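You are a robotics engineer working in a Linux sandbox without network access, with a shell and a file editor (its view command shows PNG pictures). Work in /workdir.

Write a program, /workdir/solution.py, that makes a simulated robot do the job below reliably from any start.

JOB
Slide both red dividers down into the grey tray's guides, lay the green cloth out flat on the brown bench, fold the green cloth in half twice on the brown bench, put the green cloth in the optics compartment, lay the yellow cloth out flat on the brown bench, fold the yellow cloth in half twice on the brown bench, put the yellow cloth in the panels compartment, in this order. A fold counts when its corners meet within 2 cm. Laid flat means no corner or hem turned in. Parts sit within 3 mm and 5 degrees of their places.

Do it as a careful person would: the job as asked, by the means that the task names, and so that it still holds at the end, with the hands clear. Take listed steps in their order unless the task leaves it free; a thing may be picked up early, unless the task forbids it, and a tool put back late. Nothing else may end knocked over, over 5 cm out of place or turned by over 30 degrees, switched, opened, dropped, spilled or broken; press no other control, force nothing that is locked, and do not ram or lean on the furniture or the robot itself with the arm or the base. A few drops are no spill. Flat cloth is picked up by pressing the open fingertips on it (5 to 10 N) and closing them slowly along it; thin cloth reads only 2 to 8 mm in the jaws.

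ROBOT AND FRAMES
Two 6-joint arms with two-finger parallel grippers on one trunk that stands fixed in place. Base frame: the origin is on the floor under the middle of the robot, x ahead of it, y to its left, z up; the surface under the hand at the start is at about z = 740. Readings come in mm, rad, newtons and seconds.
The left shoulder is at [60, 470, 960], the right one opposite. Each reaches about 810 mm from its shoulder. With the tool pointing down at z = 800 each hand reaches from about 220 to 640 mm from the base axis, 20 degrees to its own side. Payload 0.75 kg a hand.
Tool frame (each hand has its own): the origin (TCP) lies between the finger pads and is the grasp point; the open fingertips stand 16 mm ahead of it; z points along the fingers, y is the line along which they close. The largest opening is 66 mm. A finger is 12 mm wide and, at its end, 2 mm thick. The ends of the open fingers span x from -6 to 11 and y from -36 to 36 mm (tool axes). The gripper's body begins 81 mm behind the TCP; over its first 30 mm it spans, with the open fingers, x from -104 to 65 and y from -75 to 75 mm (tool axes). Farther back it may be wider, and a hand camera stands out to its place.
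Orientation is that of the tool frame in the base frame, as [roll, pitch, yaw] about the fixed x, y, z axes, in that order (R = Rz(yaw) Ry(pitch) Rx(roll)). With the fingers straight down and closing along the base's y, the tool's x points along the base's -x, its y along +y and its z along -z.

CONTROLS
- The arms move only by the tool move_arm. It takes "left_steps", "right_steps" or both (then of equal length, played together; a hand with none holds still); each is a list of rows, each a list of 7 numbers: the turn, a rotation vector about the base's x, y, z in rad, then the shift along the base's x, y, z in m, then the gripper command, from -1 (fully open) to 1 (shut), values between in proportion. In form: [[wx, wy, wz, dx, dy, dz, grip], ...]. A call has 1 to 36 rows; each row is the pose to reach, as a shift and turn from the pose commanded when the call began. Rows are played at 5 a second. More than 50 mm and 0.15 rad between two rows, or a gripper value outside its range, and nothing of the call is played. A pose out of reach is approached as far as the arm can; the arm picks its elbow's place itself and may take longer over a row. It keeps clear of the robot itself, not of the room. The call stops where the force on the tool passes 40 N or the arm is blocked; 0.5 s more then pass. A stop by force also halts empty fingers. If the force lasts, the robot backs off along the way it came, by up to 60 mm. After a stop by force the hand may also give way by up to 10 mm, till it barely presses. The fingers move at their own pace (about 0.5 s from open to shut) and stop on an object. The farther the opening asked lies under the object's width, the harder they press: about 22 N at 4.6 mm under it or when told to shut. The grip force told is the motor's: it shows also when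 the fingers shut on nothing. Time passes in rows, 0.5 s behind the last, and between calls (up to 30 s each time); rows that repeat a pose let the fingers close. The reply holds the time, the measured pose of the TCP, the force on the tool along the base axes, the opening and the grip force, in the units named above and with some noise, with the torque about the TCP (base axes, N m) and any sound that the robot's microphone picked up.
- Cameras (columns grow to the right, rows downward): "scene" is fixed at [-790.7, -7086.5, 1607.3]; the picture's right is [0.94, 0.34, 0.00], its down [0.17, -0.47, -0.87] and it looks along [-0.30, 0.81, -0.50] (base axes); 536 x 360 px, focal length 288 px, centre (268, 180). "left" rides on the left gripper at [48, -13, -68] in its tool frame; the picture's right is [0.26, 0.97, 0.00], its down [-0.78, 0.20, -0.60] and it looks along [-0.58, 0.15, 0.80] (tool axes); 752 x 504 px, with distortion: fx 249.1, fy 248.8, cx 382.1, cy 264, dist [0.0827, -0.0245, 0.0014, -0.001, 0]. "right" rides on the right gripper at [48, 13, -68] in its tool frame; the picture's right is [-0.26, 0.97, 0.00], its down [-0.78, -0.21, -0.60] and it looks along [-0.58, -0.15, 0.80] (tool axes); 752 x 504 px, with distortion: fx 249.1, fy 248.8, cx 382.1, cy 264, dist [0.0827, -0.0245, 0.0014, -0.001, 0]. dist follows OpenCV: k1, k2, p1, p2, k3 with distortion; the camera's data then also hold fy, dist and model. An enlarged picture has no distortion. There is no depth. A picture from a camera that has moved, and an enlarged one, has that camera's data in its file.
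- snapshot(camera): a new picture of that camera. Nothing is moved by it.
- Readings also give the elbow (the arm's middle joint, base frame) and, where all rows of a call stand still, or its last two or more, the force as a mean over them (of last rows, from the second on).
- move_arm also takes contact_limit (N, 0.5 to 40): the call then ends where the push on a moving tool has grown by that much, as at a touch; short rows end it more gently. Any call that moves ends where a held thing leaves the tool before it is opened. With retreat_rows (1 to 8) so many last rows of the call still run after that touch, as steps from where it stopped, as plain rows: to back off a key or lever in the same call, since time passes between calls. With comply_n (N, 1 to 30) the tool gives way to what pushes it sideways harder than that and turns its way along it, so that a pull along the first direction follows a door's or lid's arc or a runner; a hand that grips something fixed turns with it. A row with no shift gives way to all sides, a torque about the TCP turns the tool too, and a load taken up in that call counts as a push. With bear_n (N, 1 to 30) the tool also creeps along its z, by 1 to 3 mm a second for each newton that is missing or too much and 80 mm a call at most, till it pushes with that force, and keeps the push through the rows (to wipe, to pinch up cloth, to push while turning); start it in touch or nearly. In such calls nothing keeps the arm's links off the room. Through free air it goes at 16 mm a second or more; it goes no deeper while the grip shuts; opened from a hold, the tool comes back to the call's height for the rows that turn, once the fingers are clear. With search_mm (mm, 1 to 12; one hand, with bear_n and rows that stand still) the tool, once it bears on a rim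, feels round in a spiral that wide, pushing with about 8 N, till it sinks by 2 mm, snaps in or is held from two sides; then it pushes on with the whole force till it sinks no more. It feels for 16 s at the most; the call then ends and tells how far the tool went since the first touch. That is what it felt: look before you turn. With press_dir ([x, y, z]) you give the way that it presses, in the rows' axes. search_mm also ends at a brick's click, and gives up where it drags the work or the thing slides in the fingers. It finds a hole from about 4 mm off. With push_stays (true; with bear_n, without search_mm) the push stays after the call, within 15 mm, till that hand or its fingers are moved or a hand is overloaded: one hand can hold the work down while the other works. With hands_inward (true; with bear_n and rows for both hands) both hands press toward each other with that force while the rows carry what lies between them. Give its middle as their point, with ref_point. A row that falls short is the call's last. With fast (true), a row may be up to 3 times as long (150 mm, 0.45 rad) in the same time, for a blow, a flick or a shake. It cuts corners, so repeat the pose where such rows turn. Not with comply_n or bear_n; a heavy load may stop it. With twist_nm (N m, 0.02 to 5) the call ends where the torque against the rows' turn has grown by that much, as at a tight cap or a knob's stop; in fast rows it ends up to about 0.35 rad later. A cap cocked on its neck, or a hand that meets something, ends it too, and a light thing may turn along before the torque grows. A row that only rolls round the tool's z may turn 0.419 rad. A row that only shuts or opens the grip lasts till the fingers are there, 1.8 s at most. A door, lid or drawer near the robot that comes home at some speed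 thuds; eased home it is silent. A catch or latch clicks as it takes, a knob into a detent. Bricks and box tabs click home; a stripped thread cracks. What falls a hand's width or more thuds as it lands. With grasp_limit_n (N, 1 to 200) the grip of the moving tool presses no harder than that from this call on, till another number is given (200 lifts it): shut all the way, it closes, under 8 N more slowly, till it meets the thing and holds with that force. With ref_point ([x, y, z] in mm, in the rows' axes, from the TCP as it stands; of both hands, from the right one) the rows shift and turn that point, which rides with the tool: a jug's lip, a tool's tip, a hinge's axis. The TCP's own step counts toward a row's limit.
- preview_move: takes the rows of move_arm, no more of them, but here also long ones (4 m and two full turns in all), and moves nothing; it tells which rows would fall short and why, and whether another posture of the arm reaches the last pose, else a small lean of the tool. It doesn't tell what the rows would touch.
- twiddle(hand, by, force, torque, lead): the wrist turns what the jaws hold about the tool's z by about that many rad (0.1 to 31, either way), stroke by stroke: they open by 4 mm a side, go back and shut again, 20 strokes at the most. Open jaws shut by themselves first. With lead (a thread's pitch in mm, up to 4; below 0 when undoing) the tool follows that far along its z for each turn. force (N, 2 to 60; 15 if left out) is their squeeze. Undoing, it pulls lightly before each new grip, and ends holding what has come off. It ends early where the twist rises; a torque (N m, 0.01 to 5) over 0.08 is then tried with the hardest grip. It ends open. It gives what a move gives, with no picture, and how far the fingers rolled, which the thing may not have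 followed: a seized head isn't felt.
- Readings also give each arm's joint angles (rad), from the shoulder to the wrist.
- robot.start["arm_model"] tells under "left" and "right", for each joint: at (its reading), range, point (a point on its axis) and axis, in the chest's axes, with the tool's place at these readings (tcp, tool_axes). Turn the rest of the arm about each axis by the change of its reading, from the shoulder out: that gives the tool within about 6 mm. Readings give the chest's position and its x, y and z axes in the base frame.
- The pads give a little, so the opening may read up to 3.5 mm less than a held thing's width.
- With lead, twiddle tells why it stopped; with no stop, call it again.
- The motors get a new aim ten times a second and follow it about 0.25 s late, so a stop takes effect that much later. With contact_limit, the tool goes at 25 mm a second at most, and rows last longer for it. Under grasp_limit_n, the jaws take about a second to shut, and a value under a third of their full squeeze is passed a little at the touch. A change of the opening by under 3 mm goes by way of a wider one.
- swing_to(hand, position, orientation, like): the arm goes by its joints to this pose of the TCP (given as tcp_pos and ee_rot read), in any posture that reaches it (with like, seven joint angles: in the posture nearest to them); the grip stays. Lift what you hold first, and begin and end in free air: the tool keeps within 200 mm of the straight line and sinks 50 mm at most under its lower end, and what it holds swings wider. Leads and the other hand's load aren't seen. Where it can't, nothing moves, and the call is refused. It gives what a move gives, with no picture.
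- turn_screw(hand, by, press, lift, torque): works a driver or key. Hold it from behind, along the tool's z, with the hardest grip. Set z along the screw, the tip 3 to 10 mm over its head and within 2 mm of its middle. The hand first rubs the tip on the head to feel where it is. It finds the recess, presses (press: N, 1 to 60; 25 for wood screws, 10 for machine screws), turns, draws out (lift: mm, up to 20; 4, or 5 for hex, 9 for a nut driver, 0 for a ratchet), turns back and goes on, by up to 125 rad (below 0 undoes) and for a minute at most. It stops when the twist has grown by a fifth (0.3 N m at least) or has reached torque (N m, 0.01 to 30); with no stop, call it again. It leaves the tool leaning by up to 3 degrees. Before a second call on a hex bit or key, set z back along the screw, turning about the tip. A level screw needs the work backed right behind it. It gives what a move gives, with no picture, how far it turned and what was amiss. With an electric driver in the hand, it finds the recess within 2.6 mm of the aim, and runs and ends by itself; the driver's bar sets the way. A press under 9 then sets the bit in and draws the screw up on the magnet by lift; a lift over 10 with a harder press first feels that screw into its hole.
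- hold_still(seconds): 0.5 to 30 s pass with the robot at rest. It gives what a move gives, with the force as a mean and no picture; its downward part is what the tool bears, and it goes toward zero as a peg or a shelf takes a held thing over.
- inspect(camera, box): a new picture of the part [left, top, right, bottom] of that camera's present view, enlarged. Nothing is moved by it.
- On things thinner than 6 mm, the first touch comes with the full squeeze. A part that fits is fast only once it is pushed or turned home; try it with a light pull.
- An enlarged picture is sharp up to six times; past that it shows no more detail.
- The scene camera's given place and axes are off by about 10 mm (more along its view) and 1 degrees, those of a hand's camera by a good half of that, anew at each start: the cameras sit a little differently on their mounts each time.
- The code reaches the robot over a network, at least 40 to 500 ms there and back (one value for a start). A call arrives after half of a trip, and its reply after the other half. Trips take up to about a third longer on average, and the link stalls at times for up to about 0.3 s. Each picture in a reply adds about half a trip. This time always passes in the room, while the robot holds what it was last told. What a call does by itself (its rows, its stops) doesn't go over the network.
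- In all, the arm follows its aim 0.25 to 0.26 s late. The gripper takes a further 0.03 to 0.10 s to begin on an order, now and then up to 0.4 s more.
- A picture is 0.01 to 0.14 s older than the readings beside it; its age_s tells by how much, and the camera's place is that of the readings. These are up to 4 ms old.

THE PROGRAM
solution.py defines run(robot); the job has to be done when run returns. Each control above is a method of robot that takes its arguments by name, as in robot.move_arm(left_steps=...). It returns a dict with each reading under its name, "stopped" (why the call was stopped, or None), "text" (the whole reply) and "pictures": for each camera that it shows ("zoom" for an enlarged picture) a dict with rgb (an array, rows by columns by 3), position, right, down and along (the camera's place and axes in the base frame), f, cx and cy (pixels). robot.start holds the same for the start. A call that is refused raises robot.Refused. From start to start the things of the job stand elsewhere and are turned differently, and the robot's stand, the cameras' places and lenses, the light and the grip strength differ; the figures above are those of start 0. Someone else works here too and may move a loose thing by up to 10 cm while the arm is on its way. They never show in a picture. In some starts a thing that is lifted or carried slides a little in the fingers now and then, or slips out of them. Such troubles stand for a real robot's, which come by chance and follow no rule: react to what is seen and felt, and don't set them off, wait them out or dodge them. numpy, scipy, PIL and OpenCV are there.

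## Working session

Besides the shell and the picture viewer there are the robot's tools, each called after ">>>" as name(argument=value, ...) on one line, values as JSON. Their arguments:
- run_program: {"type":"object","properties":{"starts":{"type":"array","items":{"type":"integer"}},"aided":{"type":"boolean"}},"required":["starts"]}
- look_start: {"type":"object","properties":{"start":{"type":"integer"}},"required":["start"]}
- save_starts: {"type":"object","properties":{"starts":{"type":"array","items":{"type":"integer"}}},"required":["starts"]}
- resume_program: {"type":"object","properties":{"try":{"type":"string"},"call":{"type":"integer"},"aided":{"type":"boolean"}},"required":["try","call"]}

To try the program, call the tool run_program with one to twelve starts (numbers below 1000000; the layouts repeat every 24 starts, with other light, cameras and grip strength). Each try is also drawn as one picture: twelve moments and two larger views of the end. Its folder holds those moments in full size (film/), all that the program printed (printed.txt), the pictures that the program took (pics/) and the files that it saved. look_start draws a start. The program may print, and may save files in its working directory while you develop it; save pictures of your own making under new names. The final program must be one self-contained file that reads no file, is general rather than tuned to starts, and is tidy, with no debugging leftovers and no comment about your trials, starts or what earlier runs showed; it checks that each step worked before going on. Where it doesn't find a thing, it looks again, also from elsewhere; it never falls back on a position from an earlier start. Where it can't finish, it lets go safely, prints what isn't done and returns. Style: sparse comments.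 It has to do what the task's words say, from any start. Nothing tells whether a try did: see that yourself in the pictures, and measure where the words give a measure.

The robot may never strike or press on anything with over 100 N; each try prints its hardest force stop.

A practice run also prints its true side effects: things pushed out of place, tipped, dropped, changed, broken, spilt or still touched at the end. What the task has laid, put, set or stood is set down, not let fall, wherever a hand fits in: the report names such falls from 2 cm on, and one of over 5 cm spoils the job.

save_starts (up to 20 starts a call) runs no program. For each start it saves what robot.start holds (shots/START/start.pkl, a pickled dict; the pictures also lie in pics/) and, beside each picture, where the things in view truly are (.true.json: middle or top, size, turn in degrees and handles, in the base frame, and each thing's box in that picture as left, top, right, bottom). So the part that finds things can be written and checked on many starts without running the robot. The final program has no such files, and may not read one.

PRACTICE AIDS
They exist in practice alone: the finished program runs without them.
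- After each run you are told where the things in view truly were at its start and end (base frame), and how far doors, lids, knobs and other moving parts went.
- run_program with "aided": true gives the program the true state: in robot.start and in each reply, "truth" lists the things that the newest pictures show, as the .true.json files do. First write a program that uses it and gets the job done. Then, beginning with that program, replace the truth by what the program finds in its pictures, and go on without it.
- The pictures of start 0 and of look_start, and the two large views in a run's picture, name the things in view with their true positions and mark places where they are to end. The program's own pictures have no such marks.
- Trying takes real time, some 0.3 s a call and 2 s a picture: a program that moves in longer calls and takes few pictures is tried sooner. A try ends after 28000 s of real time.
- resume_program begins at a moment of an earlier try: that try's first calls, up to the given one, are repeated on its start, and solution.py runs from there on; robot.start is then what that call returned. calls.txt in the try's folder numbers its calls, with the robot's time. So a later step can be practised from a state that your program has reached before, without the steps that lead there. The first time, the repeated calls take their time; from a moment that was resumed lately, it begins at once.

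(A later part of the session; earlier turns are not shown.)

View /tmp/a.png

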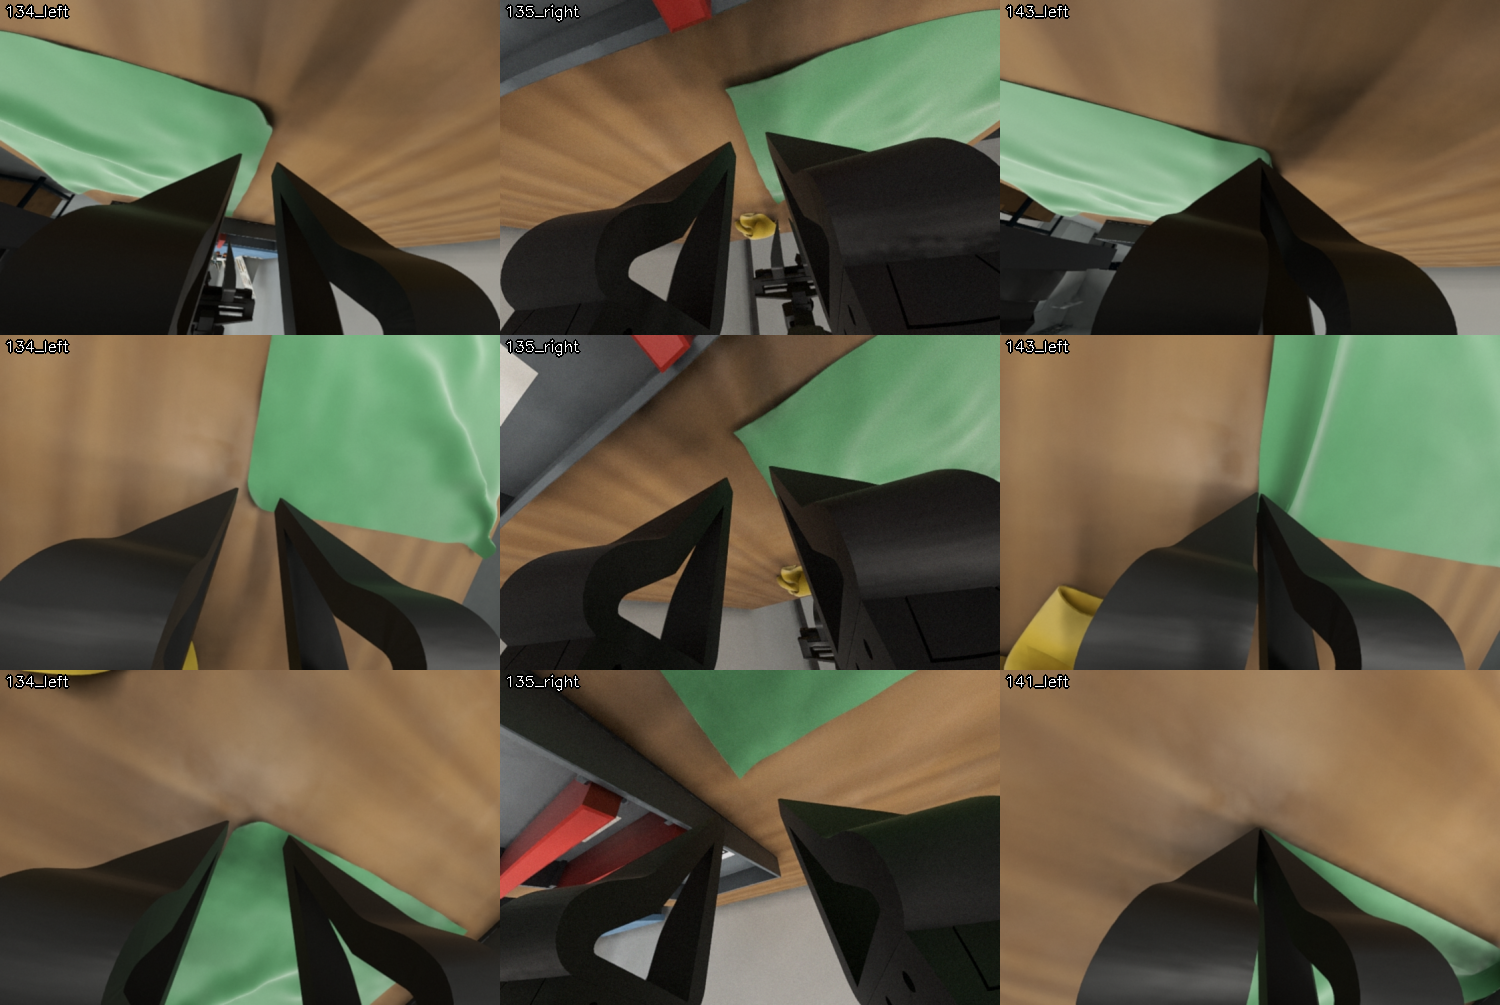

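```bash
cd /workdir && ls && wc -l src/*.py dev/*.py && cat src/p0_base.py src/p1_arm.py
```

```text
dev
pics
runs
shots
solution.py
src
start0
   139 src/p0_base.py
   272 src/p1_arm.py
   237 src/p2_view.py
   137 src/p3_survey.py
   125 src/p4_cell.py
   125 src/p5_dividers.py
   283 src/p6_insert.py
   102 src/p7_sheet.py
   122 src/p8_hands.py
   245 src/p9_cloth.py
    15 dev/build.py
    86 dev/dbg.py
    32 dev/ex0.py
    87 dev/lib0.py
    12 dev/mont.py
    27 dev/rec.py
     5 dev/sol.py
    53 dev/t1.py
    14 dev/t10.py
    29 dev/t11.py
     7 dev/t12.py
    19 dev/t13.py
    35 dev/t2.py
    45 dev/t3.py
    61 dev/t4.py
    23 dev/t5.py
    31 dev/t6.py
    11 dev/t7.py
     5 dev/t8.py
    18 dev/t9.py
    51 dev/vis0.py
    20 dev/x1.py
    19 dev/x2.py
     5 dev/x3.py
    88 dev/x4.py
    32 dev/x5.py
    40 dev/x6.py
  2657 total
"""Sets two dividers into a tray, then spreads, folds and stows two cloths.

Lengths are in mm and angles in rad. The arms' readings are corrected by a model that is
fitted, at each start, to the edges of the bench, the tray and the fingers in the pictures.
"""
from contextlib import suppress

import cv2
import numpy as np
from scipy.ndimage import gaussian_filter1d, map_coordinates
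from scipy.spatial.transform import Rotation

BENCH_Z = 740.0
TRAY_HALF = np.array([201.0, 94.0, 17.0])
TRAY_FLOOR = BENCH_Z + 4
SLOT_OFFSET = 20.7
COMPARTMENT_OFFSET = 112.0
DIVIDER_HALF = np.array([89.5, 6.0, 22.0])
MAX_OPENING = 66.0
UP = np.array([0.0, 0.0, 1.0])
TOOL_DOWN = np.diag([-1.0, 1.0, -1.0])


class Failure(Exception):
    """A step that could not be completed."""


def vec(*values):
    return np.array(values, float)


def norm(v):
    return np.linalg.norm(v, axis=-1)


def unit(v):
    return v / np.maximum(norm(v), 1e-12)[..., None]


def wrap(angle, period=2 * np.pi):
    return (angle + period / 2) % period - period / 2


def heading(v):
    return np.arctan2(v[..., 1], v[..., 0])


def direction(angle):
    return np.stack([np.cos(angle), np.sin(angle)], -1)


def across(v):
    return np.stack([-v[..., 1], v[..., 0]], -1)


def raised(xy, height=0.0):
    """The point at this height above the bench."""
    xy = np.asarray(xy, float)[..., :2]
    return np.concatenate([xy, np.full(xy.shape[:-1] + (1,), BENCH_Z + height)], -1)


def rot(w):
    return Rotation.from_rotvec(w).as_matrix()


def rot_z(angle):
    return rot(UP * angle)


def rotvec(R):
    return Rotation.from_matrix(R).as_rotvec()


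def apply(R, v):
    return (R @ v[..., None])[..., 0]


def orthonormal(R):
    u, _, v = np.linalg.svd(R)
    return u @ v


def tool_rotation(yaw, lean=(0.0, 0.0)):
    """Fingers down and the camera facing yaw, then the fingertips swung by the vector lean."""
    return rot(vec(lean[1], -lean[0], 0)) @ rot_z(yaw) @ TOOL_DOWN


def yaw_and_lean(R):
    lean = unit(R[:2, 2]) * np.arccos(np.clip(-R[2, 2], -1, 1))
    return heading(-(rot(vec(-lean[1], lean[0], 0)) @ R)[:, 0]), lean


CORNER_SIGNS = np.array([[x, y, z] for x in (-1, 1) for y in (-1, 1) for z in (-1, 1)], float)


class Box:
    def __init__(self, centre, R, half):
        self.centre, self.R, self.half = np.array(centre, float), R, np.array(half, float)

    def corners(self):
        return self.centre + (CORNER_SIGNS * self.half) @ self.R.T

    def local(self, points):
        return (points - self.centre) @ self.R

    def moved(self, shift, turn=(0.0, 0.0, 0.0)):
        return Box(self.centre + shift, rot(np.array(turn, float)) @ self.R, self.half)

    def clearance(self, xy):
        """Distance in the plan from the box's footprint, negative inside."""
        axes = unit(self.R[:2, 0])
        axes = np.stack([axes, across(axes)], 1)
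        half = np.abs((self.corners() - self.centre)[:, :2] @ axes).max(0)
        d = np.abs((np.asarray(xy)[..., :2] - self.centre[:2]) @ axes) - half
        return norm(np.maximum(d, 0)) + np.minimum(d.max(-1), 0)

    def outline(self, eye):
        """Corner index pairs of the silhouette, ordered so that their planes face outward."""
        seen, corners, pairs = self.local(eye), self.corners(), []
        for i, signs in enumerate(CORNER_SIGNS):
            for axis in range(3):
                faces = np.delete(signs * seen > self.half, axis)
                if signs[axis] < 0 and faces[0] != faces[1]:
                    j = i + (4 >> axis)
                    inward = np.cross(corners[i] - eye, corners[j] - eye) @ (self.centre - eye) > 0
                    pairs.append((j, i) if inward else (i, j))
        return np.array(pairs, int).reshape(-1, 2)


def robust_fit(residuals, x, spread, scale, prior=0.0, weight=1.0, steps=3):
    """Gauss-Newton with a Cauchy loss of width scale and a Gaussian prior of this spread."""
    x, spread = np.array(x, float), np.array(spread, float)
    for _ in range(steps):
        r = residuals(x)
        J = np.stack([(residuals(x + d) - r) / 1e-4 for d in np.diag(spread * 1e-4)], 1)
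        w = weight / (scale ** 2 + r ** 2)
        H = J.T @ (J * w[:, None]) + np.eye(len(x))
        x -= spread * np.linalg.solve(H, J.T @ (w * r) + (x - prior) / spread)
    return x
JOINTS = [0, 1, 3, 4, 5, 6]
TIP = vec(3, 0, 16)
# Joint offsets, sag of four joints, shift and tilt of the shoulder, shift and turn of the camera.
ERROR_SPREAD = np.r_[0.03, 0.03, 0.03, 0.07, 0.05, 0.09, [0.006] * 4, 15, 10, 10, 0.015, 0.015,
                     1.0, 1.0, 1.5, [0.007] * 3]

# How far a joint trails its command by friction, sinks under the arm's weight, and gives to 1 N mm.
DEAD_BAND = vec(4.3, 10, 7, 1, 2, 4) / 1000
SAG = vec(0, 7, 5.5, 0, 3, 0) / 1000
GIVE = 4e-6

# Spheres round a hand, from its fingertips: centre and radius.
HAND_SPHERES = np.array([[0, 0, -15, 25], [0, 25, -60, 33], [0, -25, -60, 33], [0, 50, -108, 30], [0, -50, -108, 30],
                         [-75, 0, -112, 35], [42, 0, -92, 28], [0, 0, -115, 50], [0, 0, -170, 45], [0, 0, -216, 45]], float)


class Arm:
    """One arm's kinematics. Poses are those of the point between the fingertips' ends."""

    def __init__(self, name, start):
        model, chest = start["arm_model"][name], np.array(start["chest position"])
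        self.name = name
        self.side = 1 if name == "left" else -1
        self.at = np.array(model["at"])[JOINTS]
        self.limits = np.array(model["range"])[JOINTS]
        self.axes = unit(np.array(model["axis"])[JOINTS])
        self.points = np.array(model["point"])[JOINTS] + chest
        self.tcp = np.array(model["tcp"]) + chest
        self.shoulder = self.points[1]
        upper = self.points[2] - self.shoulder
        self.links = norm(np.diff([self.shoulder, self.points[2], self.points[4], self.tcp], axis=0))
        self.crank = np.arctan2(norm(upper[:2]), upper[2]) - self.at[1]
        self.errors = np.zeros(len(ERROR_SPREAD))
        self.read(start)
        self.lead, self.aimed = np.zeros(6), self.fine_q
        camera = start["pictures"][name]
        self.told_mount = (self.read_R.T @ (camera["position"] - self.read_p), self.read_R.T @ camera_axes(camera))
        self.mount = self.told_mount
        self.opening, self.push = MAX_OPENING, 0.0

    def read(self, reply):
        self.q = np.array(reply[self.name + "_joint angles"])[JOINTS]
        self.read_p = np.array(reply[self.name + "_tcp_pos"], float)
        self.read_R = Rotation.from_euler("xyz", reply[self.name + "_ee_rot"]).as_matrix()
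        self.fine_q = self.joints(self.read_p, self.read_R)[0]
        self.width = reply[self.name + "_width"]
        self.force = np.array(reply[self.name + "_wrist_force"], float)

    def follow(self, picture):
        """Brings the pose up to date from the camera's place in a new picture."""
        self.read_R = camera_axes(picture) @ self.told_mount[1].T
        self.read_p = picture["position"] - self.read_R @ self.told_mount[0]
        self.fine_q = self.joints(self.read_p, self.read_R)[0]

    def posture(self, q):
        """Joint axes, points on them, and the weight's torque about each."""
        R, t, axes, points = np.eye(3), np.zeros(3), [], []
        for axis, point, turn in zip(self.axes, self.points, rot(self.axes * (q - self.at)[:, None])):
            axes.append(R @ axis)
            points.append(R @ point + t)
            t, R = t + R @ (point - turn @ point), R @ turn
        axes, points = np.array(axes), np.array(points)
        masses = (points[[1, 2, 4]] + [points[2], points[4], R @ self.tcp + t]) / 2
        levers = np.array([(masses[first:] - points[j]).sum(0) for j, first in enumerate([0, 0, 1, 1, 2, 2])])
        return axes, points, (np.cross(levers, -UP) * axes).sum(1) / [300, 300, 300, 100, 100, 100]

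    def true_camera(self, posture, p, R, errors):
        """The camera's true pose from its told one; takes stacks of poses as well."""
        axes, points, torque = posture
        offsets = errors[:6] + torque * np.r_[0, errors[6:10], 0]
        p, R = p + R @ errors[15:18], R @ rot(errors[18:21])
        for j in range(5, -1, -1):
            turn = rot(axes[..., j, :] * offsets[..., j, None])
            p, R = points[..., j, :] + apply(turn, p - points[..., j, :]), turn @ R
        tilt = rot(np.r_[errors[13:15], 0])
        return self.shoulder + apply(tilt, p - self.shoulder) + errors[10:13], tilt @ R

    def true_pose(self, q, p, R):
        p, R = self.true_camera(self.posture(q), p + R @ self.told_mount[0], R @ self.told_mount[1], self.errors)
        R = R @ self.mount[1].T
        return p + R @ (TIP - self.mount[0]), R

    @property
    def pose(self):
        return self.true_pose(self.q, self.read_p, self.read_R)

    @property
    def tip(self):
        return self.pose[0]

    def joints(self, tcp, R):
        """Joint angles for a pose as read, and the reach left over."""
        upper, fore, hand = self.links
        w = tcp - hand * R[:, 2] - self.shoulder
        spare = upper + fore - norm(w)
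        d = np.clip(norm(w), 50, upper + fore - 1e-3)
        line, swing = np.arctan2(norm(w[:2]), w[2]), heading(w)
        lift = line - np.arccos((upper ** 2 + d ** 2 - fore ** 2) / (2 * upper * d)) - self.crank
        slope = line + np.arccos((fore ** 2 + d ** 2 - upper ** 2) / (2 * fore * d))
        along = np.r_[np.sin(slope) * direction(swing), np.cos(slope)]
        level = np.r_[across(direction(swing)), 0]
        hinge = unit(np.cross(along, R[:, 2]))
        roll = np.arctan2(np.cross(level, hinge) @ along, level @ hinge)
        spin = np.arctan2(np.cross(hinge, R[:, 1]) @ R[:, 2], hinge @ R[:, 1])
        pitch = np.arccos(np.clip(along @ R[:, 2], -1, 1))
        return vec(swing, lift, slope - lift, roll, pitch, spin) * [-self.side, 1, 1, -self.side, 1, -self.side], spare

    def reading_for(self, tip, R, rounds=2):
        """The pose to read when the fingertips truly are at this one."""
        read_p, read_R = tip - R @ TIP, R
        for _ in range(rounds):
            true_p, true_R = self.true_pose(self.joints(read_p, read_R)[0], read_p, read_R)
            turn = R @ true_R.T
            read_p, read_R = tip + turn @ (read_p - true_p), turn @ read_R
        return read_p, read_R

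    def commands(self, rows):
        """The present command, then those under which the soft joints follow these poses and push down."""
        self.lead = np.clip(self.lead + self.aimed - self.fine_q, -DEAD_BAND, DEAD_BAND)
        self.aimed, aims = self.fine_q, []
        for p, R, _, push in [(self.read_p, self.read_R, self.opening, self.push)] + rows:
            q = self.joints(p, R)[0]
            self.lead = np.clip(self.lead + 6 * (q - self.aimed), -DEAD_BAND, DEAD_BAND)
            self.aimed = q
            axes, points, torque = self.posture(q)
            levers = np.cross(axes, p + R @ TIP - points)[:, 2]
            turns = axes * (self.lead - SAG * torque - GIVE * push * levers)[:, None]
            aims.append((p + np.cross(turns, p - points).sum(0), rot(turns.sum(0)) @ R))
        return aims

    def arrived(self, origin, stopped):
        """A joint that has moved far trails by its dead band, wherever it came to rest."""
        slid = np.clip(np.abs(self.fine_q - origin) / (5 * DEAD_BAND), 0, 1)
        self.aimed = self.aimed + slid * (self.fine_q - self.aimed)
        if stopped:
            self.lead, self.aimed, self.push = np.zeros(6), self.fine_q, 0.0

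    def ease(self, tip, R, exact=False):
        """How well a pose can be taken: below 0 it can't, from 1 on with room to spare."""
        q, spare = self.joints(*(self.reading_for(tip, R, 1) if exact else (tip - R @ TIP, R)))
        room = np.minimum(q - self.limits[:, 0], self.limits[:, 1] - q).min()
        return min((spare - (6 if exact else 14)) / 20, (room - 0.15) / 0.3, (q[4] - 0.25) / 0.3,
                   (1.5 - abs(q[3])) / 0.5)

    def within_reach(self, p, R):
        q, spare = self.joints(p, R)
        return spare > -2 and (q > self.limits[:, 0]).all() and (q < self.limits[:, 1]).all()

    def bearing(self, point):
        return heading(point[:2] - self.shoulder[:2])

    def reaching(self, tip, yaw, max_lean=0.65, wanted=0.6, lean=(0.0, 0.0), outward=None):
        """The orientation nearest to the one asked in which the point is reached, or None."""
        outward = direction(self.bearing(tip)) if outward is None else outward
        best, found = 0.0, None
        for extra in sorted(np.arange(-0.3, max_lean + 0.01, 0.05), key=abs):
            total = np.array(lean) + extra * outward
            if norm(total) <= max_lean + 0.01:
                R = tool_rotation(yaw, total)
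                ease = self.ease(tip, R)
                if ease >= wanted:
                    return R
                if ease > best:
                    best, found = ease, R
        return found

    def between(self, start, end, share):
        """Poses on the way, turning so that the wrist doesn't pass its limit."""
        states = []
        for p, R in (start, end):
            yaw, lean = yaw_and_lean(R)
            bearing = self.bearing(p - R[:, 2] * self.links[2])
            states.append(np.r_[p, bearing + wrap(yaw - bearing), lean])
        return [(s[:3], tool_rotation(s[3], s[4:])) for s in states[0] + np.outer(share, states[1] - states[0])]


def camera_axes(picture):
    return orthonormal(np.stack([picture["right"], picture["down"], picture["along"]], 1))


def grip_value(opening):
    return float(np.clip(1 - 2 * opening / MAX_OPENING, -1, 1))


def hands_gap(pose, other):
    a, b = (p + HAND_SPHERES[:, :3] @ R.T for p, R in (pose[:2], other[:2]))
    return (norm(a[:, None] - b) - HAND_SPHERES[:, 3, None] - HAND_SPHERES[:, 3]).min()


class Motion:
    """Moves the hands, in true coordinates."""

    def __init__(self, robot):
        self.robot = robot
        self.left, self.right = self.arms = [Arm(name, robot.start) for name in ("left", "right")]
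        self.stopped = None

    def other(self, arm):
        return self.left if arm is self.right else self.right

    def note(self, reply):
        self.stopped = reply["stopped"]
        for arm in self.arms:
            arm.read(reply)
        trace_reply(self, reply)  #dbg

    def play(self, tracks, **options):
        """Plays, for each arm, rows of (position, orientation, opening, push) in its readings' terms."""
        origins = {arm: arm.fine_q for arm in tracks}
        aims = {arm: arm.commands(track) for arm, track in tracks.items()}
        for first in range(0, max(map(len, tracks.values())), 36):
            steps = {}
            for arm, track in tracks.items():
                (p0, R0), *poses = aims[arm][first:first + 37]
                openings = [row[2] for row in track[first:first + 36]]
                steps[arm.name + "_steps"] = [[*map(float, np.r_[rotvec(R @ R0.T), (p - p0) / 1000]), grip_value(w)]
                                              for (p, R), w in zip(poses, openings)]
                arm.opening, arm.push = track[first:first + 36][-1][2:]
            trace_call(steps, options)  #dbg
            self.note(self.robot.move_arm(**steps, **options))
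            if self.stopped:
                break
        for arm in tracks:
            arm.arrived(origins[arm], self.stopped)
        return not self.stopped

    def move(self, paths, step=35.0, turn=0.125, rest=0, push=0.0, **options):
        """Takes each arm along its waypoints (tip, R) or (tip, R, opening), all in time; rests with a push."""
        legs = max(map(len, paths.values()))
        last = {arm: (*arm.pose, arm.opening) for arm in paths}
        tracks = {arm: [] for arm in paths}
        least_gap = min(8, hands_gap(self.left.pose, self.right.pose) - 2)
        for leg in range(legs):
            goals = {arm: (*path[min(leg, len(path) - 1)], last[arm][2])[:3] for arm, path in paths.items()}
            count = 1
            while True:
                rows, need, ways = {}, 0.0, {arm: [arm.pose] * count for arm in self.arms}
                share = np.arange(1, count + 1) / count
                for arm, goal in goals.items():
                    ways[arm] = arm.between(last[arm][:2], goal[:2], share)
                    poses = [arm.reading_for(*pose) for pose in ways[arm]]
                    rows[arm] = [(*pose, last[arm][2] + s * (goal[2] - last[arm][2]), 0.0) for pose, s in zip(poses, share)]
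                    chain = (tracks[arm][-1:] or [(arm.read_p, arm.read_R)]) + poses
                    for a, b in zip(chain, chain[1:]):
                        need = max(need, norm(b[0] - a[0]) / step, norm(rotvec(b[1] @ a[1].T)) / turn)
                if need <= 1.03:
                    break
                if count > 150:
                    raise Failure(f"no smooth way for the {' and '.join(arm.name for arm in paths)} arm")
                count = max(count + 1, min(int(count * need), 4 * count + 8))
            if min(map(hands_gap, *ways.values())) < least_gap:
                raise Failure("the hands would meet")
            for arm in paths:
                if not all(arm.within_reach(*row[:2]) for row in rows[arm][min(2, count - 1):]):
                    raise Failure(f"the way is out of the {arm.name} arm's reach")
                tracks[arm] += rows[arm]
            last = goals
        return self.play({arm: track + [(*track[-1][:3], push)] * rest for arm, track in tracks.items()}, **options)

    def settle(self, goals, within=1.5, tries=3):
        """Corrects what the soft joints leave of the way to these poses; height counts less."""
        for _ in range(tries):
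            off = {arm: [goal] for arm, goal in goals.items() if norm((goal[0] - arm.tip) * [1, 1, 0.5]) > within}
            if not off or not self.move(off, rest=1):
                break

    def set_opening(self, openings, rows=1, **options):
        return self.play({arm: [(arm.read_p, arm.read_R, w, arm.push) for w in np.linspace(arm.opening, goal, rows + 1)[1:]]
                          for arm, goal in openings.items()}, **options)

    def wait(self, seconds):
        self.note(self.robot.hold_still(seconds=seconds))
```

```bash
cd /workdir && cat src/p2_view.py src/p3_survey.py src/p4_cell.py
```

```text
# Silhouette edges of the finger on the tool's +y side, with the jaws shut.
FINGER_EDGES = np.array([[[17.2, 22.2, -30], [8.1, 1.9, 16]],
                         [[8.1, 0, 16], [-1.8, 0, 16]],
                         [[-1.8, 0, 16], [-22.2, 5.7, -40]]])
FINGER_PARTS = [np.array([[8.1, 0, 16], [8.1, 2, 16], [-1.8, 0, 16], [17.2, 22.2, -30], [17, 5, -30],
                          [-22.2, 5.7, -40], [-20, 25, -40]]),
                np.array([[15, 5, -22], [16, 20, -24], [21, 6, -33], [21, 28, -33], [26, 7, -44], [26, 36, -44],
                          [26, 7, -56], [26, 38, -56], [-22.2, 5.7, -40], [-34, 8, -70], [-30, 40, -70]], float)]


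def sample(image, pixels):
    x = np.clip(np.rint(pixels[..., 0]), 0, image.shape[1] - 1).astype(int)
    y = np.clip(np.rint(pixels[..., 1]), 0, image.shape[0] - 1).astype(int)
    return image[y, x]


def disc(radius):
    return cv2.getStructuringElement(cv2.MORPH_ELLIPSE, (2 * int(radius) + 1,) * 2)


def grown(mask, radius):
    return cv2.dilate(mask.astype(np.uint8), disc(radius)) > 0


def shrunk(mask, radius):
    return cv2.erode(mask.astype(np.uint8), disc(radius)) > 0


def opened(mask, radius):
    return grown(shrunk(mask, radius), radius)


def blobs(mask, least=1):
    """The connected parts of a mask, the largest first."""
    count, labels, stats, _ = cv2.connectedComponentsWithStats(mask.astype(np.uint8))
    order = sorted(range(1, count), key=lambda i: -stats[i, cv2.CC_STAT_AREA])
    return [labels == i for i in order[:12] if stats[i, cv2.CC_STAT_AREA] >= least]


def contours(mask, mode=cv2.RETR_LIST):
    return [c[:, 0].astype(float) for c in cv2.findContours(mask.astype(np.uint8), mode, cv2.CHAIN_APPROX_NONE)[0]]


def edge_points(mask, strength, stride):
    """Sub-pixel points on the straighter parts of a mask's outline, and their outward normals."""
    points, normals = [np.zeros((0, 2))], [np.zeros((0, 2))]
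    for contour in contours(mask):
        if len(contour) >= 30:
            tangent = np.roll(contour, -4, 0) - np.roll(contour, 4, 0)
            keep = (norm(tangent) > 6.5) & (contour > 5).all(1) & (contour < np.array(mask.shape[::-1]) - 6).all(1)
            points.append(contour[keep][::stride])
            normals.append(across(unit(tangent))[keep][::stride])
    points, normals = np.vstack(points), np.vstack(normals)
    offsets = np.arange(-4, 4.1, 0.5)
    probes = points[:, None] + normals[:, None] * offsets[:, None]
    drop = np.maximum(-np.diff(map_coordinates(strength, [probes[..., 1], probes[..., 0]], order=1)), 0)
    drop = np.maximum(drop - 0.4 * drop.max(1, keepdims=True), 0) + 1e-9
    return points + normals * (drop @ (offsets[:-1] + 0.25) / drop.sum(1))[:, None], normals


def finger_segments(width):
    near = FINGER_EDGES + [0, width / 2, 0]
    return np.concatenate([near, (near * [1, -1, 1])[:, ::-1]])


class Edges:
    """Edge points as rays in the camera's frame, each with the normal of its edge."""

    def __init__(self, rays, normals):
        self.rays, self.normals = rays, normals

    def misses(self, segments, p, R):
        a, b = (segments[:, 0] - p) @ R, (segments[:, 1] - p) @ R
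        planes = unit(np.cross(a, b))
        beside = (self.rays @ np.cross(planes, a).T > 0) & (self.rays @ np.cross(b, planes).T > 0)
        return np.where(beside & (self.normals @ planes.T > 0.85), np.abs(self.rays @ planes.T), np.inf)

    def match(self, segments, p, R, tolerance):
        """The rays that lie near one of the projected segments, and which one each does."""
        misses = self.misses(segments, p, R)
        near = misses.min(1) < tolerance
        return self.rays[near], misses.argmin(1)[near]

    def without(self, segments, p, R, tolerance):
        far = self.misses(segments, p, R).min(1) >= tolerance
        return Edges(self.rays[far], self.normals[far])


def edge_misses(rays, which, segments, p, R):
    return (rays * (unit(np.cross(segments[:, 0] - p, segments[:, 1] - p)) @ R)[which]).sum(1)


def evened(which, most=10):
    """Weights that keep a long edge from counting for more than a few points."""
    return np.minimum(1, most / np.bincount(which, minlength=1)[which])


def fit_box(box, sights, spread, tolerances, hollow=False):
    """Fits a box to (edges, p, R) sights; spread is that of its shifts and turns in its own axes.

    With hollow, the edges are those of the background, and face into the box.
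    """
    def placed(x):
        return box.moved(box.R @ x[:3], box.R @ x[3:])

    x, matches = np.zeros(6), []
    for tolerance in tolerances:
        now, matches = placed(x), []
        for edges, p, R in sights:
            outline = now.outline(p)[:, ::-1 if hollow else 1]
            matches.append((*edges.match(now.corners()[outline], p, R, tolerance), outline, p, R))

        def residuals(y):
            corners = placed(y).corners()
            return np.concatenate([edge_misses(rays, which, corners[outline], p, R)
                                   for rays, which, outline, p, R in matches])

        x = robust_fit(residuals, x, spread, tolerance / 4, steps=2,
                       weight=np.concatenate([evened(match[1], 6) for match in matches]))
    return placed(x), np.concatenate([np.bincount(match[1], minlength=6) for match in matches])


class View:
    """A hand camera's picture with its true pose."""

    def __init__(self, picture, arm):
        self.arm, self.rgb, self.width = arm, picture["rgb"], arm.width
        self.K = np.array([[picture["f"], 0, picture["cx"]], [0, picture.get("fy", picture["f"]), picture["cy"]],
                           [0, 0, 1.0]])
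        self.dist = np.array(picture.get("dist", np.zeros(5)), float)
        self.told = np.array(picture["position"], float), camera_axes(picture)
        self.posture = arm.posture(arm.q)
        self.known_masks = None
        self.place()

    def place(self):
        self.p, self.R = self.arm.true_camera(self.posture, *self.told, self.arm.errors)

    def colours(self):
        """The smoothed picture, its log red/green and green/blue ratios, and its brightness."""
        image = cv2.GaussianBlur(self.rgb.astype(np.float32), (0, 0), 0.9) + 4
        return image, np.log(image[..., 0] / image[..., 1]), np.log(image[..., 1] / image[..., 2]), image.max(2)

    def rays(self, pixels):
        if not len(pixels):
            return np.zeros((0, 3))
        flat = cv2.undistortPointsIter(np.array(pixels, float).reshape(-1, 1, 2), self.K, self.dist, None, None,
                                       (3, 30, 1e-6))[:, 0]
        return unit(np.c_[flat, np.ones(len(flat))])

    def pixels(self, local):
        depth = np.maximum(local[..., 2], 1e-3)
        x, y = local[..., 0] / depth, local[..., 1] / depth
        r = np.minimum(x * x + y * y, 3.6)
        k1, k2, p1, p2, k3 = self.dist
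        bent = np.stack([x * k + 2 * p1 * x * y + p2 * (r + 2 * x * x), y * k + p1 * (r + 2 * y * y) + 2 * p2 * x * y], -1)
        return bent * np.diag(self.K)[:2] + self.K[:2, 2]

    def project(self, points):
        return self.pixels((points - self.p) @ self.R)

    def shows(self, pixels, margin=2):
        return ((pixels >= margin) & (pixels <= np.array(self.rgb.shape[1::-1]) - 1 - margin)).all(-1)

    def on_plane(self, pixels, height=0.0):
        rays = self.rays(pixels) @ self.R.T
        return self.p + rays * ((BENCH_Z + height - self.p[2]) / np.minimum(rays[:, 2], -1e-3))[:, None]

    def fingers(self, margin=3):
        mask = np.zeros(self.rgb.shape[:2], np.uint8)
        p, R = self.arm.mount
        for side in (1, -1):
            for part in FINGER_PARTS:
                local = ((part + [0, self.width / 2, 0]) * [1, side, 1] - p) @ R
                local[:, 2] = np.maximum(local[:, 2], 3)
                hull = cv2.convexHull((local[:, :2] / local[:, 2:]).astype(np.float32))[:, 0]
                rim = np.linspace(hull, np.roll(hull, -1, 0), 12, axis=1).reshape(-1, 2)
                cv2.fillPoly(mask, [np.rint(self.pixels(np.c_[rim, np.ones(len(rim))])).astype(np.int32)], 1)
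        return grown(mask, margin)

    def masks(self):
        """Where the picture shows each of the things, told by colour."""
        if self.known_masks:
            return self.known_masks
        _, u, v, value = self.colours()
        free = ~self.fingers(1)
        wood = (u > 0.07) & (u < 0.5) & (v > 0.09) & (v - 1.6 * u < 0.22) & (value > 45) & free
        masks = {"wood": wood,
                 "red": (u > 0.36) & (v < np.minimum(0.6 * u, u - 0.25)) & (value > 35),
                 "green": (u < -0.12) & (v > 0.08) & (value > 25),
                 "yellow": (v - 1.6 * u > 0.27) & (u > -0.08) & (v > 0.35) & (value > 50)}
        masks = {name: opened(mask, 1) for name, mask in masks.items()}
        masks["grey"] = (np.abs(u) < 0.2) & (u < 0.1) & (v < 0.15) & free
        self.known_masks = masks
        return masks

    def edges(self, points, normals):
        rays = self.rays(points)
        planes = unit(np.cross(rays, self.rays(points + across(normals)) - rays))
        return Edges(rays, planes * np.sign(((self.rays(points + normals) - rays) * planes).sum(1))[:, None])

    def wood_edges(self):
        image, masks = self.colours()[0], self.masks()
        points, normals = edge_points(masks["wood"], image[..., 0] - image[..., 2], 4)
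        outside = points + 4 * normals
        keep = sample(masks["grey"], outside) & ~sample(self.fingers(5), outside)
        return self.edges(points[keep], normals[keep])


class Plan:
    """A grid over the bench, seen from above."""

    def __init__(self, centre, reach, cell):
        self.cell = cell
        self.origin = np.array(centre[:2], float) - reach
        x, y = (np.arange(int(n)) * cell for n in np.broadcast_to(reach, 2) * 2 / cell + 1)
        self.xy = self.origin + np.stack(np.meshgrid(x, y), -1)

    def lookup(self, view, height=0.0):
        """A function that lays a picture's mask onto the grid at this height."""
        pixels = view.project(raised(self.xy, height))
        inside = view.shows(pixels)
        return lambda mask: sample(mask, pixels) & inside

    def world(self, cells):
        return self.origin + np.asarray(cells) * self.cell

    def cells(self, xy):
        return (np.asarray(xy)[..., :2] - self.origin) / self.cell


def rectangle(xy):
    """Centre, heading of the long side and half sizes of the tightest rectangle."""
    centre, size, angle = cv2.minAreaRect(xy.astype(np.float32))
    yaw = np.radians(angle) + (np.pi / 2 if size[1] > size[0] else 0)
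    return np.array(centre, float), wrap(yaw, np.pi), np.sort(size)[::-1] / 2
# Tip position (y to the arm's own side), yaw from the arm's bearing toward its side, outward lean.
SURVEY_POSES = [(330, 250, 1050, 0.5, -0.3), (330, 420, 1000, -1.3, -0.1), (480, 330, 900, -1.7, 0.25),
                (560, 200, 900, -0.6, 0.45), (520, 170, 960, 1.3, 0.3), (400, 150, 880, 2.2, 0.0),
                (340, 170, 900, -0.7, 0.0), (430, 300, 980, 1.7, -0.1), (330, 250, 1040, -0.4, -0.25)]


def fit_mount(arm, views):
    """Finds where the camera sits on the hand, from the outline of the open fingers."""
    brightness = np.percentile([view.colours()[3] for view in views], 75, axis=0).astype(np.float32)
    dark = opened(brightness < 0.55 * np.median(brightness[60:200, 250:500]), 1)
    edges = views[0].edges(*edge_points(dark, -brightness, 1))
    segments = finger_segments(np.median([view.width for view in views]))
    p0, R0 = arm.told_mount

    def mount(x):
        return p0 + x[:3], R0 @ rot(x[3:])

    best = (0, None)
    for depth in (0, -10, 10):
        x = np.r_[R0[:, 2] * depth, 0, 0, 0]
        for tolerance in (0.15, 0.1, 0.06, 0.03, 0.015, 0.007):
            rays, which = edges.match(segments, *mount(x), tolerance)
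            x = robust_fit(lambda y: edge_misses(rays, which, segments, *mount(y)), x, [6, 6, 9] + [0.008] * 3,
                           tolerance / 5, weight=evened(which))
        support = np.minimum(np.bincount(edges.match(segments, *mount(x), 0.004)[1], minlength=6), 40)
        if support.sum() > best[0] and (support > 5).sum() >= 5:
            best = support.sum(), x
    if best[1] is None:
        raise Failure(f"the {arm.name} camera doesn't show its fingers")
    arm.mount = mount(best[1])
    arm.errors[15:] = np.r_[R0.T @ best[1][:3], best[1][3:]]
    trace("mount", arm.name, best)  #dbg


def woodiness(plan, views, height, kinds):
    """From 1 where a cell shows these kinds to -1 where it shows grey; nearer views count more."""
    wood, grey = np.zeros((2,) + plan.xy.shape[:2])
    for view in views:
        masks, laid = view.masks(), plan.lookup(view, height)
        weight = (300 / norm(raised(plan.xy) - view.p)) ** 4
        wood += weight * laid(np.any([masks[kind] for kind in kinds], axis=0))
        grey += weight * laid(masks["grey"])
    return (wood - grey) / (wood + grey + 1e-9)


class Scene:
    """The bench and the tray, fitted together with both arms' errors."""

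    def __init__(self, arms, views):
        self.arms, self.sights = arms, []
        for arm in arms:
            fit_mount(arm, [view for view in views if view.arm is arm])
        self.priors = [np.r_[np.zeros(15), arm.errors[15:]] for arm in arms]
        for view in views:
            view.place()
            self.add(view)
        self.sketch(views)
        self.refine((0.25, 0.18, 0.12, 0.08, 0.05, 0.03, 0.015, 0.008, 0.005))

    def add(self, view):
        self.sights.append((view.arm, view.posture, view.told, view.wood_edges()))

    def sketch(self, views):
        plan = Plan((550, 0), (600, 1100), 5)
        tops = blobs(opened(woodiness(plan, views, 0, ("wood", "green", "yellow", "red")) > 0, 2), 4000)
        if not tops:
            raise Failure("the bench isn't in sight")
        centre, yaw, half = rectangle(plan.xy[tops[0]])
        self.bench = Box(raised(centre, -15), rot_z(yaw), np.r_[half, 15])
        self.tray = self.sketch_tray(views)

    def sketch_tray(self, views):
        """The tray-sized patch of the bench that shows most grey, with most wood round it."""
        plan = Plan(self.bench.centre, np.ptp(self.bench.corners(), axis=0)[:2] / 2, 6)
        wood = woodiness(plan, views, TRAY_HALF[2], ("wood",)) * (self.bench.clearance(plan.xy) < -15)
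        offsets, best = Plan((0, 0), 246, 6).xy, (-np.inf,)
        for yaw in np.arange(-15, 15) * np.pi / 30:
            gap = Box(np.zeros(3), rot_z(yaw), TRAY_HALF).clearance(offsets)
            score = cv2.filter2D(wood, -1, (gap < 30) - 2.0 * (gap < 0), borderType=cv2.BORDER_CONSTANT)
            if score.max() > best[0]:
                best = score.max(), plan.xy.reshape(-1, 2)[score.argmax()], yaw
        return Box(raised(best[1], TRAY_HALF[2]), rot_z(best[2]), TRAY_HALF)

    def track_tray(self, views, guess=None):
        """Measures the tray anew, as it is loose; tells how far it has moved."""
        sights = [(view.wood_edges().without(self.bench.corners()[self.bench.outline(view.p)], view.p, view.R, 0.015),
                   view.p, view.R) for view in views]
        tray, support = fit_box(guess or self.tray, sights, [30, 30, 0.01, 1e-4, 1e-4, 0.1],
                                (0.3, 0.2, 0.12, 0.06, 0.03, 0.015, 0.008), hollow=True)
        share = support.sum() / max(sum(len(edges.rays) for edges, _, _ in sights), 1)
        moved = norm(tray.corners() - self.tray.corners()).max()
        trace("tray", tray.centre, np.degrees(heading(tray.R[:, 0])), support[support > 0], share, moved, [(t["centre"], t["yaw"]) for t in truth("cloth tray")])  #dbg
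        if (support >= 4).sum() < (1 if moved < 3 else 2) or share < 0.5:
            raise Failure("the tray isn't where it was")
        self.tray = tray
        return moved

    def refine(self, tolerances=(0.01, 0.005)):
        size = len(ERROR_SPREAD)
        for tolerance in tolerances:
            groups, weights = [], []
            for arm in self.arms:
                sights = [sight[1:] for sight in self.sights if sight[0] is arm]
                posture = [np.array(part) for part in zip(*(sight[0] for sight in sights))]
                told = [np.array(part) for part in zip(*(sight[1] for sight in sights))]
                rays, pairs, owners = [], [], []
                for i, (p, R) in enumerate(zip(*arm.true_camera(posture, *told, arm.errors))):
                    outline = np.vstack([self.bench.outline(p), self.tray.outline(p)[:, ::-1] + 8])
                    corners = np.vstack([self.bench.corners(), self.tray.corners()])
                    found, which = sights[i][2].match(corners[outline], p, R, tolerance)
                    rays.append(found)
                    pairs.append(outline[which])
                    owners.append(np.full(len(which), i))
                    weights.append(evened(which, 5))
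                groups.append((arm, posture, told, np.vstack(rays), np.vstack(pairs), np.concatenate(owners)))

            def boxes(x):
                bench = self.bench.moved(np.r_[x[:2], 0], UP * x[2])
                bench.half[:2] += x[3:5]
                return bench, self.tray.moved(np.r_[x[5:7], 0], UP * x[7])

            def residuals(x):
                corners, misses = np.vstack([box.corners() for box in boxes(x[2 * size:])]), []
                for errors, (arm, posture, told, rays, pairs, owners) in zip(np.split(x[:2 * size], 2), groups):
                    p, R = arm.true_camera(posture, *told, errors)
                    planes = unit(np.cross(corners[pairs[:, 0]] - p[owners], corners[pairs[:, 1]] - p[owners]))
                    misses.append((apply(R[owners], rays) * planes).sum(1))
                return np.concatenate(misses)

            x = robust_fit(residuals, np.r_[self.arms[0].errors, self.arms[1].errors, np.zeros(8)],
                           np.r_[ERROR_SPREAD, ERROR_SPREAD, 80, 80, 0.2, 80, 80, 80, 80, 0.2], tolerance / 4,
                           np.r_[self.priors[0], self.priors[1], np.zeros(8)], np.concatenate(weights), steps=2)
            self.misfit = np.median(np.abs(residuals(x)))
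            self.support = sum(len(group[3]) for group in groups) / sum(len(sight[3].rays) for sight in self.sights)
            self.bench, self.tray = boxes(x[2 * size:])
            self.arms[0].errors, self.arms[1].errors = np.split(x[:2 * size], 2)
        trace("scene", self.bench.centre, self.bench.half, heading(self.bench.R[:, 0]), self.tray.centre, heading(self.tray.R[:, 0]), "px", self.misfit * 250, self.support)  #dbg
TRAVEL_HEIGHT = 110.0


def survey_pose(arm, x, y, z, yaw, lean):
    tip = vec(x, y * arm.side, z)
    bearing = arm.bearing(tip)
    return tip, tool_rotation(bearing + arm.side * yaw, lean * direction(bearing))


class Cell(Motion):
    """The robot at its bench: looking, and getting about safely."""

    def __init__(self, robot):
        super().__init__(robot)
        self.scene = None

    def snap(self, arm, around=None):
        """A picture of the arm's camera; given points, only the part that holds them, enlarged."""
        box = None
        if around is not None:
            blank = View(self.robot.start["pictures"][arm.name], arm)
            blank.told = arm.read_p + arm.read_R @ arm.told_mount[0], arm.read_R @ arm.told_mount[1]
            blank.place()
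            pixels, size = blank.project(around), np.array(blank.rgb.shape[1::-1])
            zoom = np.clip((size / np.ptp(pixels, axis=0)).min(), 1, 5)
            corner = np.clip((pixels.min(0) + pixels.max(0) - size / zoom) / 2, 0, size - size / zoom)
            box = [int(c) for c in np.r_[corner, corner + size / zoom]] if zoom > 1.3 else None
        reply = self.robot.inspect(camera=arm.name, box=box) if box else self.robot.snapshot(camera=arm.name)
        if not box:
            arm.follow(reply["pictures"][arm.name])
        view = View(reply["pictures"]["zoom" if box else arm.name], arm)
        trace_view(view, reply, "zoom" if box else "snap")  #dbg
        return view

    def survey(self):
        """Looks round from several postures and fits the scene and the arms' errors."""
        views = []
        for shift in (0.0, 0.3):
            for x, y, z, yaw, lean in SURVEY_POSES:
                self.move({arm: [survey_pose(arm, x, y, z, yaw - shift, lean)] for arm in self.arms}, rest=1)
                views += [self.snap(arm) for arm in self.arms]
            try:
                self.scene = Scene(self.arms, views)
            except Failure as failure:
                print(failure)
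                continue
            if self.scene.misfit < 0.0015 and self.scene.support > 0.6:
                for view in views:
                    view.place()
                return views
        raise Failure("the bench and the tray couldn't be measured")

    def rest_pose(self, arm):
        tip = vec(330, 330 * arm.side, BENCH_Z + 240)
        return tip, tool_rotation(arm.bearing(tip))

    def park(self, arm):
        if norm(arm.tip - self.rest_pose(arm)[0]) > 30:
            self.go({arm: self.rest_pose(arm)})

    def route(self, arm, tip, R, *opening, height=TRAVEL_HEIGHT):
        """Waypoints that rise to a safe height, cross, and come down to the pose."""
        here, now = arm.pose
        path, level = [], BENCH_Z + height
        if norm(tip[:2] - here[:2]) > 40 or norm(rotvec(R @ now.T)) > 0.5:
            if here[2] < level - 10:
                path.append((raised(here, height), now))
            if tip[2] < level - 10:
                path.append((raised(tip, height), R, *opening))
        return path + [(tip, R, *opening)]

    def go(self, goals, height=TRAVEL_HEIGHT, **options):
        routes = {arm: self.route(arm, *goal, height=height) for arm, goal in goals.items()}
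        if not self.move(routes, **options):
            trace("go stopped")  #dbg
            self.move({arm: [(arm.tip + 30 * UP, arm.pose[1])] for arm in goals})
            if not self.move({arm: self.route(arm, *goal, height=height + 30) for arm, goal in goals.items()}, **options):
                raise Failure("an arm is blocked on its way")

    def viewpoint(self, arm, target, height=430.0, back=230.0):
        """A pose with the camera this high and about this far back, the target clear of the fingers."""
        sight = unit(vec(-0.27, 0.11 * arm.side, 0.96))
        for extra in range(0, 500, 20):
            way = direction(arm.bearing(target))
            eye = raised(target[:2] - way * (back + extra), height)
            pitch = np.arctan2(back + extra, eye[2] - target[2]) - np.arctan2(-sight[0], sight[2])
            R = tool_rotation(heading(way), pitch * way) @ rot(vec(np.arcsin(sight[1]), 0, 0))
            tip = eye + R @ (TIP - arm.mount[0])
            if arm.ease(tip, R) > 0.3:
                return tip, R
            if norm(eye[:2] - arm.shoulder[:2]) < 330:
                break
        return self.rest_pose(arm)

    def let_go(self):
        """Opens both hands where they are and draws them up and back."""
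        for arm in self.arms:
            if arm.opening < 25:
                self.set_opening({arm: 28}, rows=2)
        self.go({arm: (*self.rest_pose(arm), MAX_OPENING) for arm in self.arms})

    def look_round(self):
        """Pictures of the whole working part of the bench."""
        views = []
        for x, y, z, yaw, lean in (SURVEY_POSES[i] for i in (0, 4, 7, 8)):
            self.go({arm: survey_pose(arm, x, y, z, yaw, lean) + (MAX_OPENING,) for arm in self.arms}, rest=1)
            views += [self.snap(arm) for arm in self.arms]
        self.scene.track_tray(views, self.scene.sketch_tray(views))
        return views

    def look_into_tray(self):
        """Two pictures from over the tray's middle, facing either way across it."""
        arm, views = self.right, []
        for _ in range(3):
            for way in sorted((1, -1), key=lambda way: way * (arm.pose[1][:, 0] @ self.scene.tray.R[:, 1])):
                facing = way * self.scene.tray.R[:2, 1]
                tip = raised(self.scene.tray.centre[:2] - 50 * facing - 13 * across(facing), 150)
                R = arm.reaching(tip, heading(facing), lean=-0.15 * facing)
                if R is None:
                    raise Failure("the tray is out of reach")
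                self.go({arm: (tip, R, MAX_OPENING)}, rest=1)
                views.append(self.snap(arm))
            if self.scene.track_tray(views[-2:]) < 15:
                break
        return views[-2:]
```

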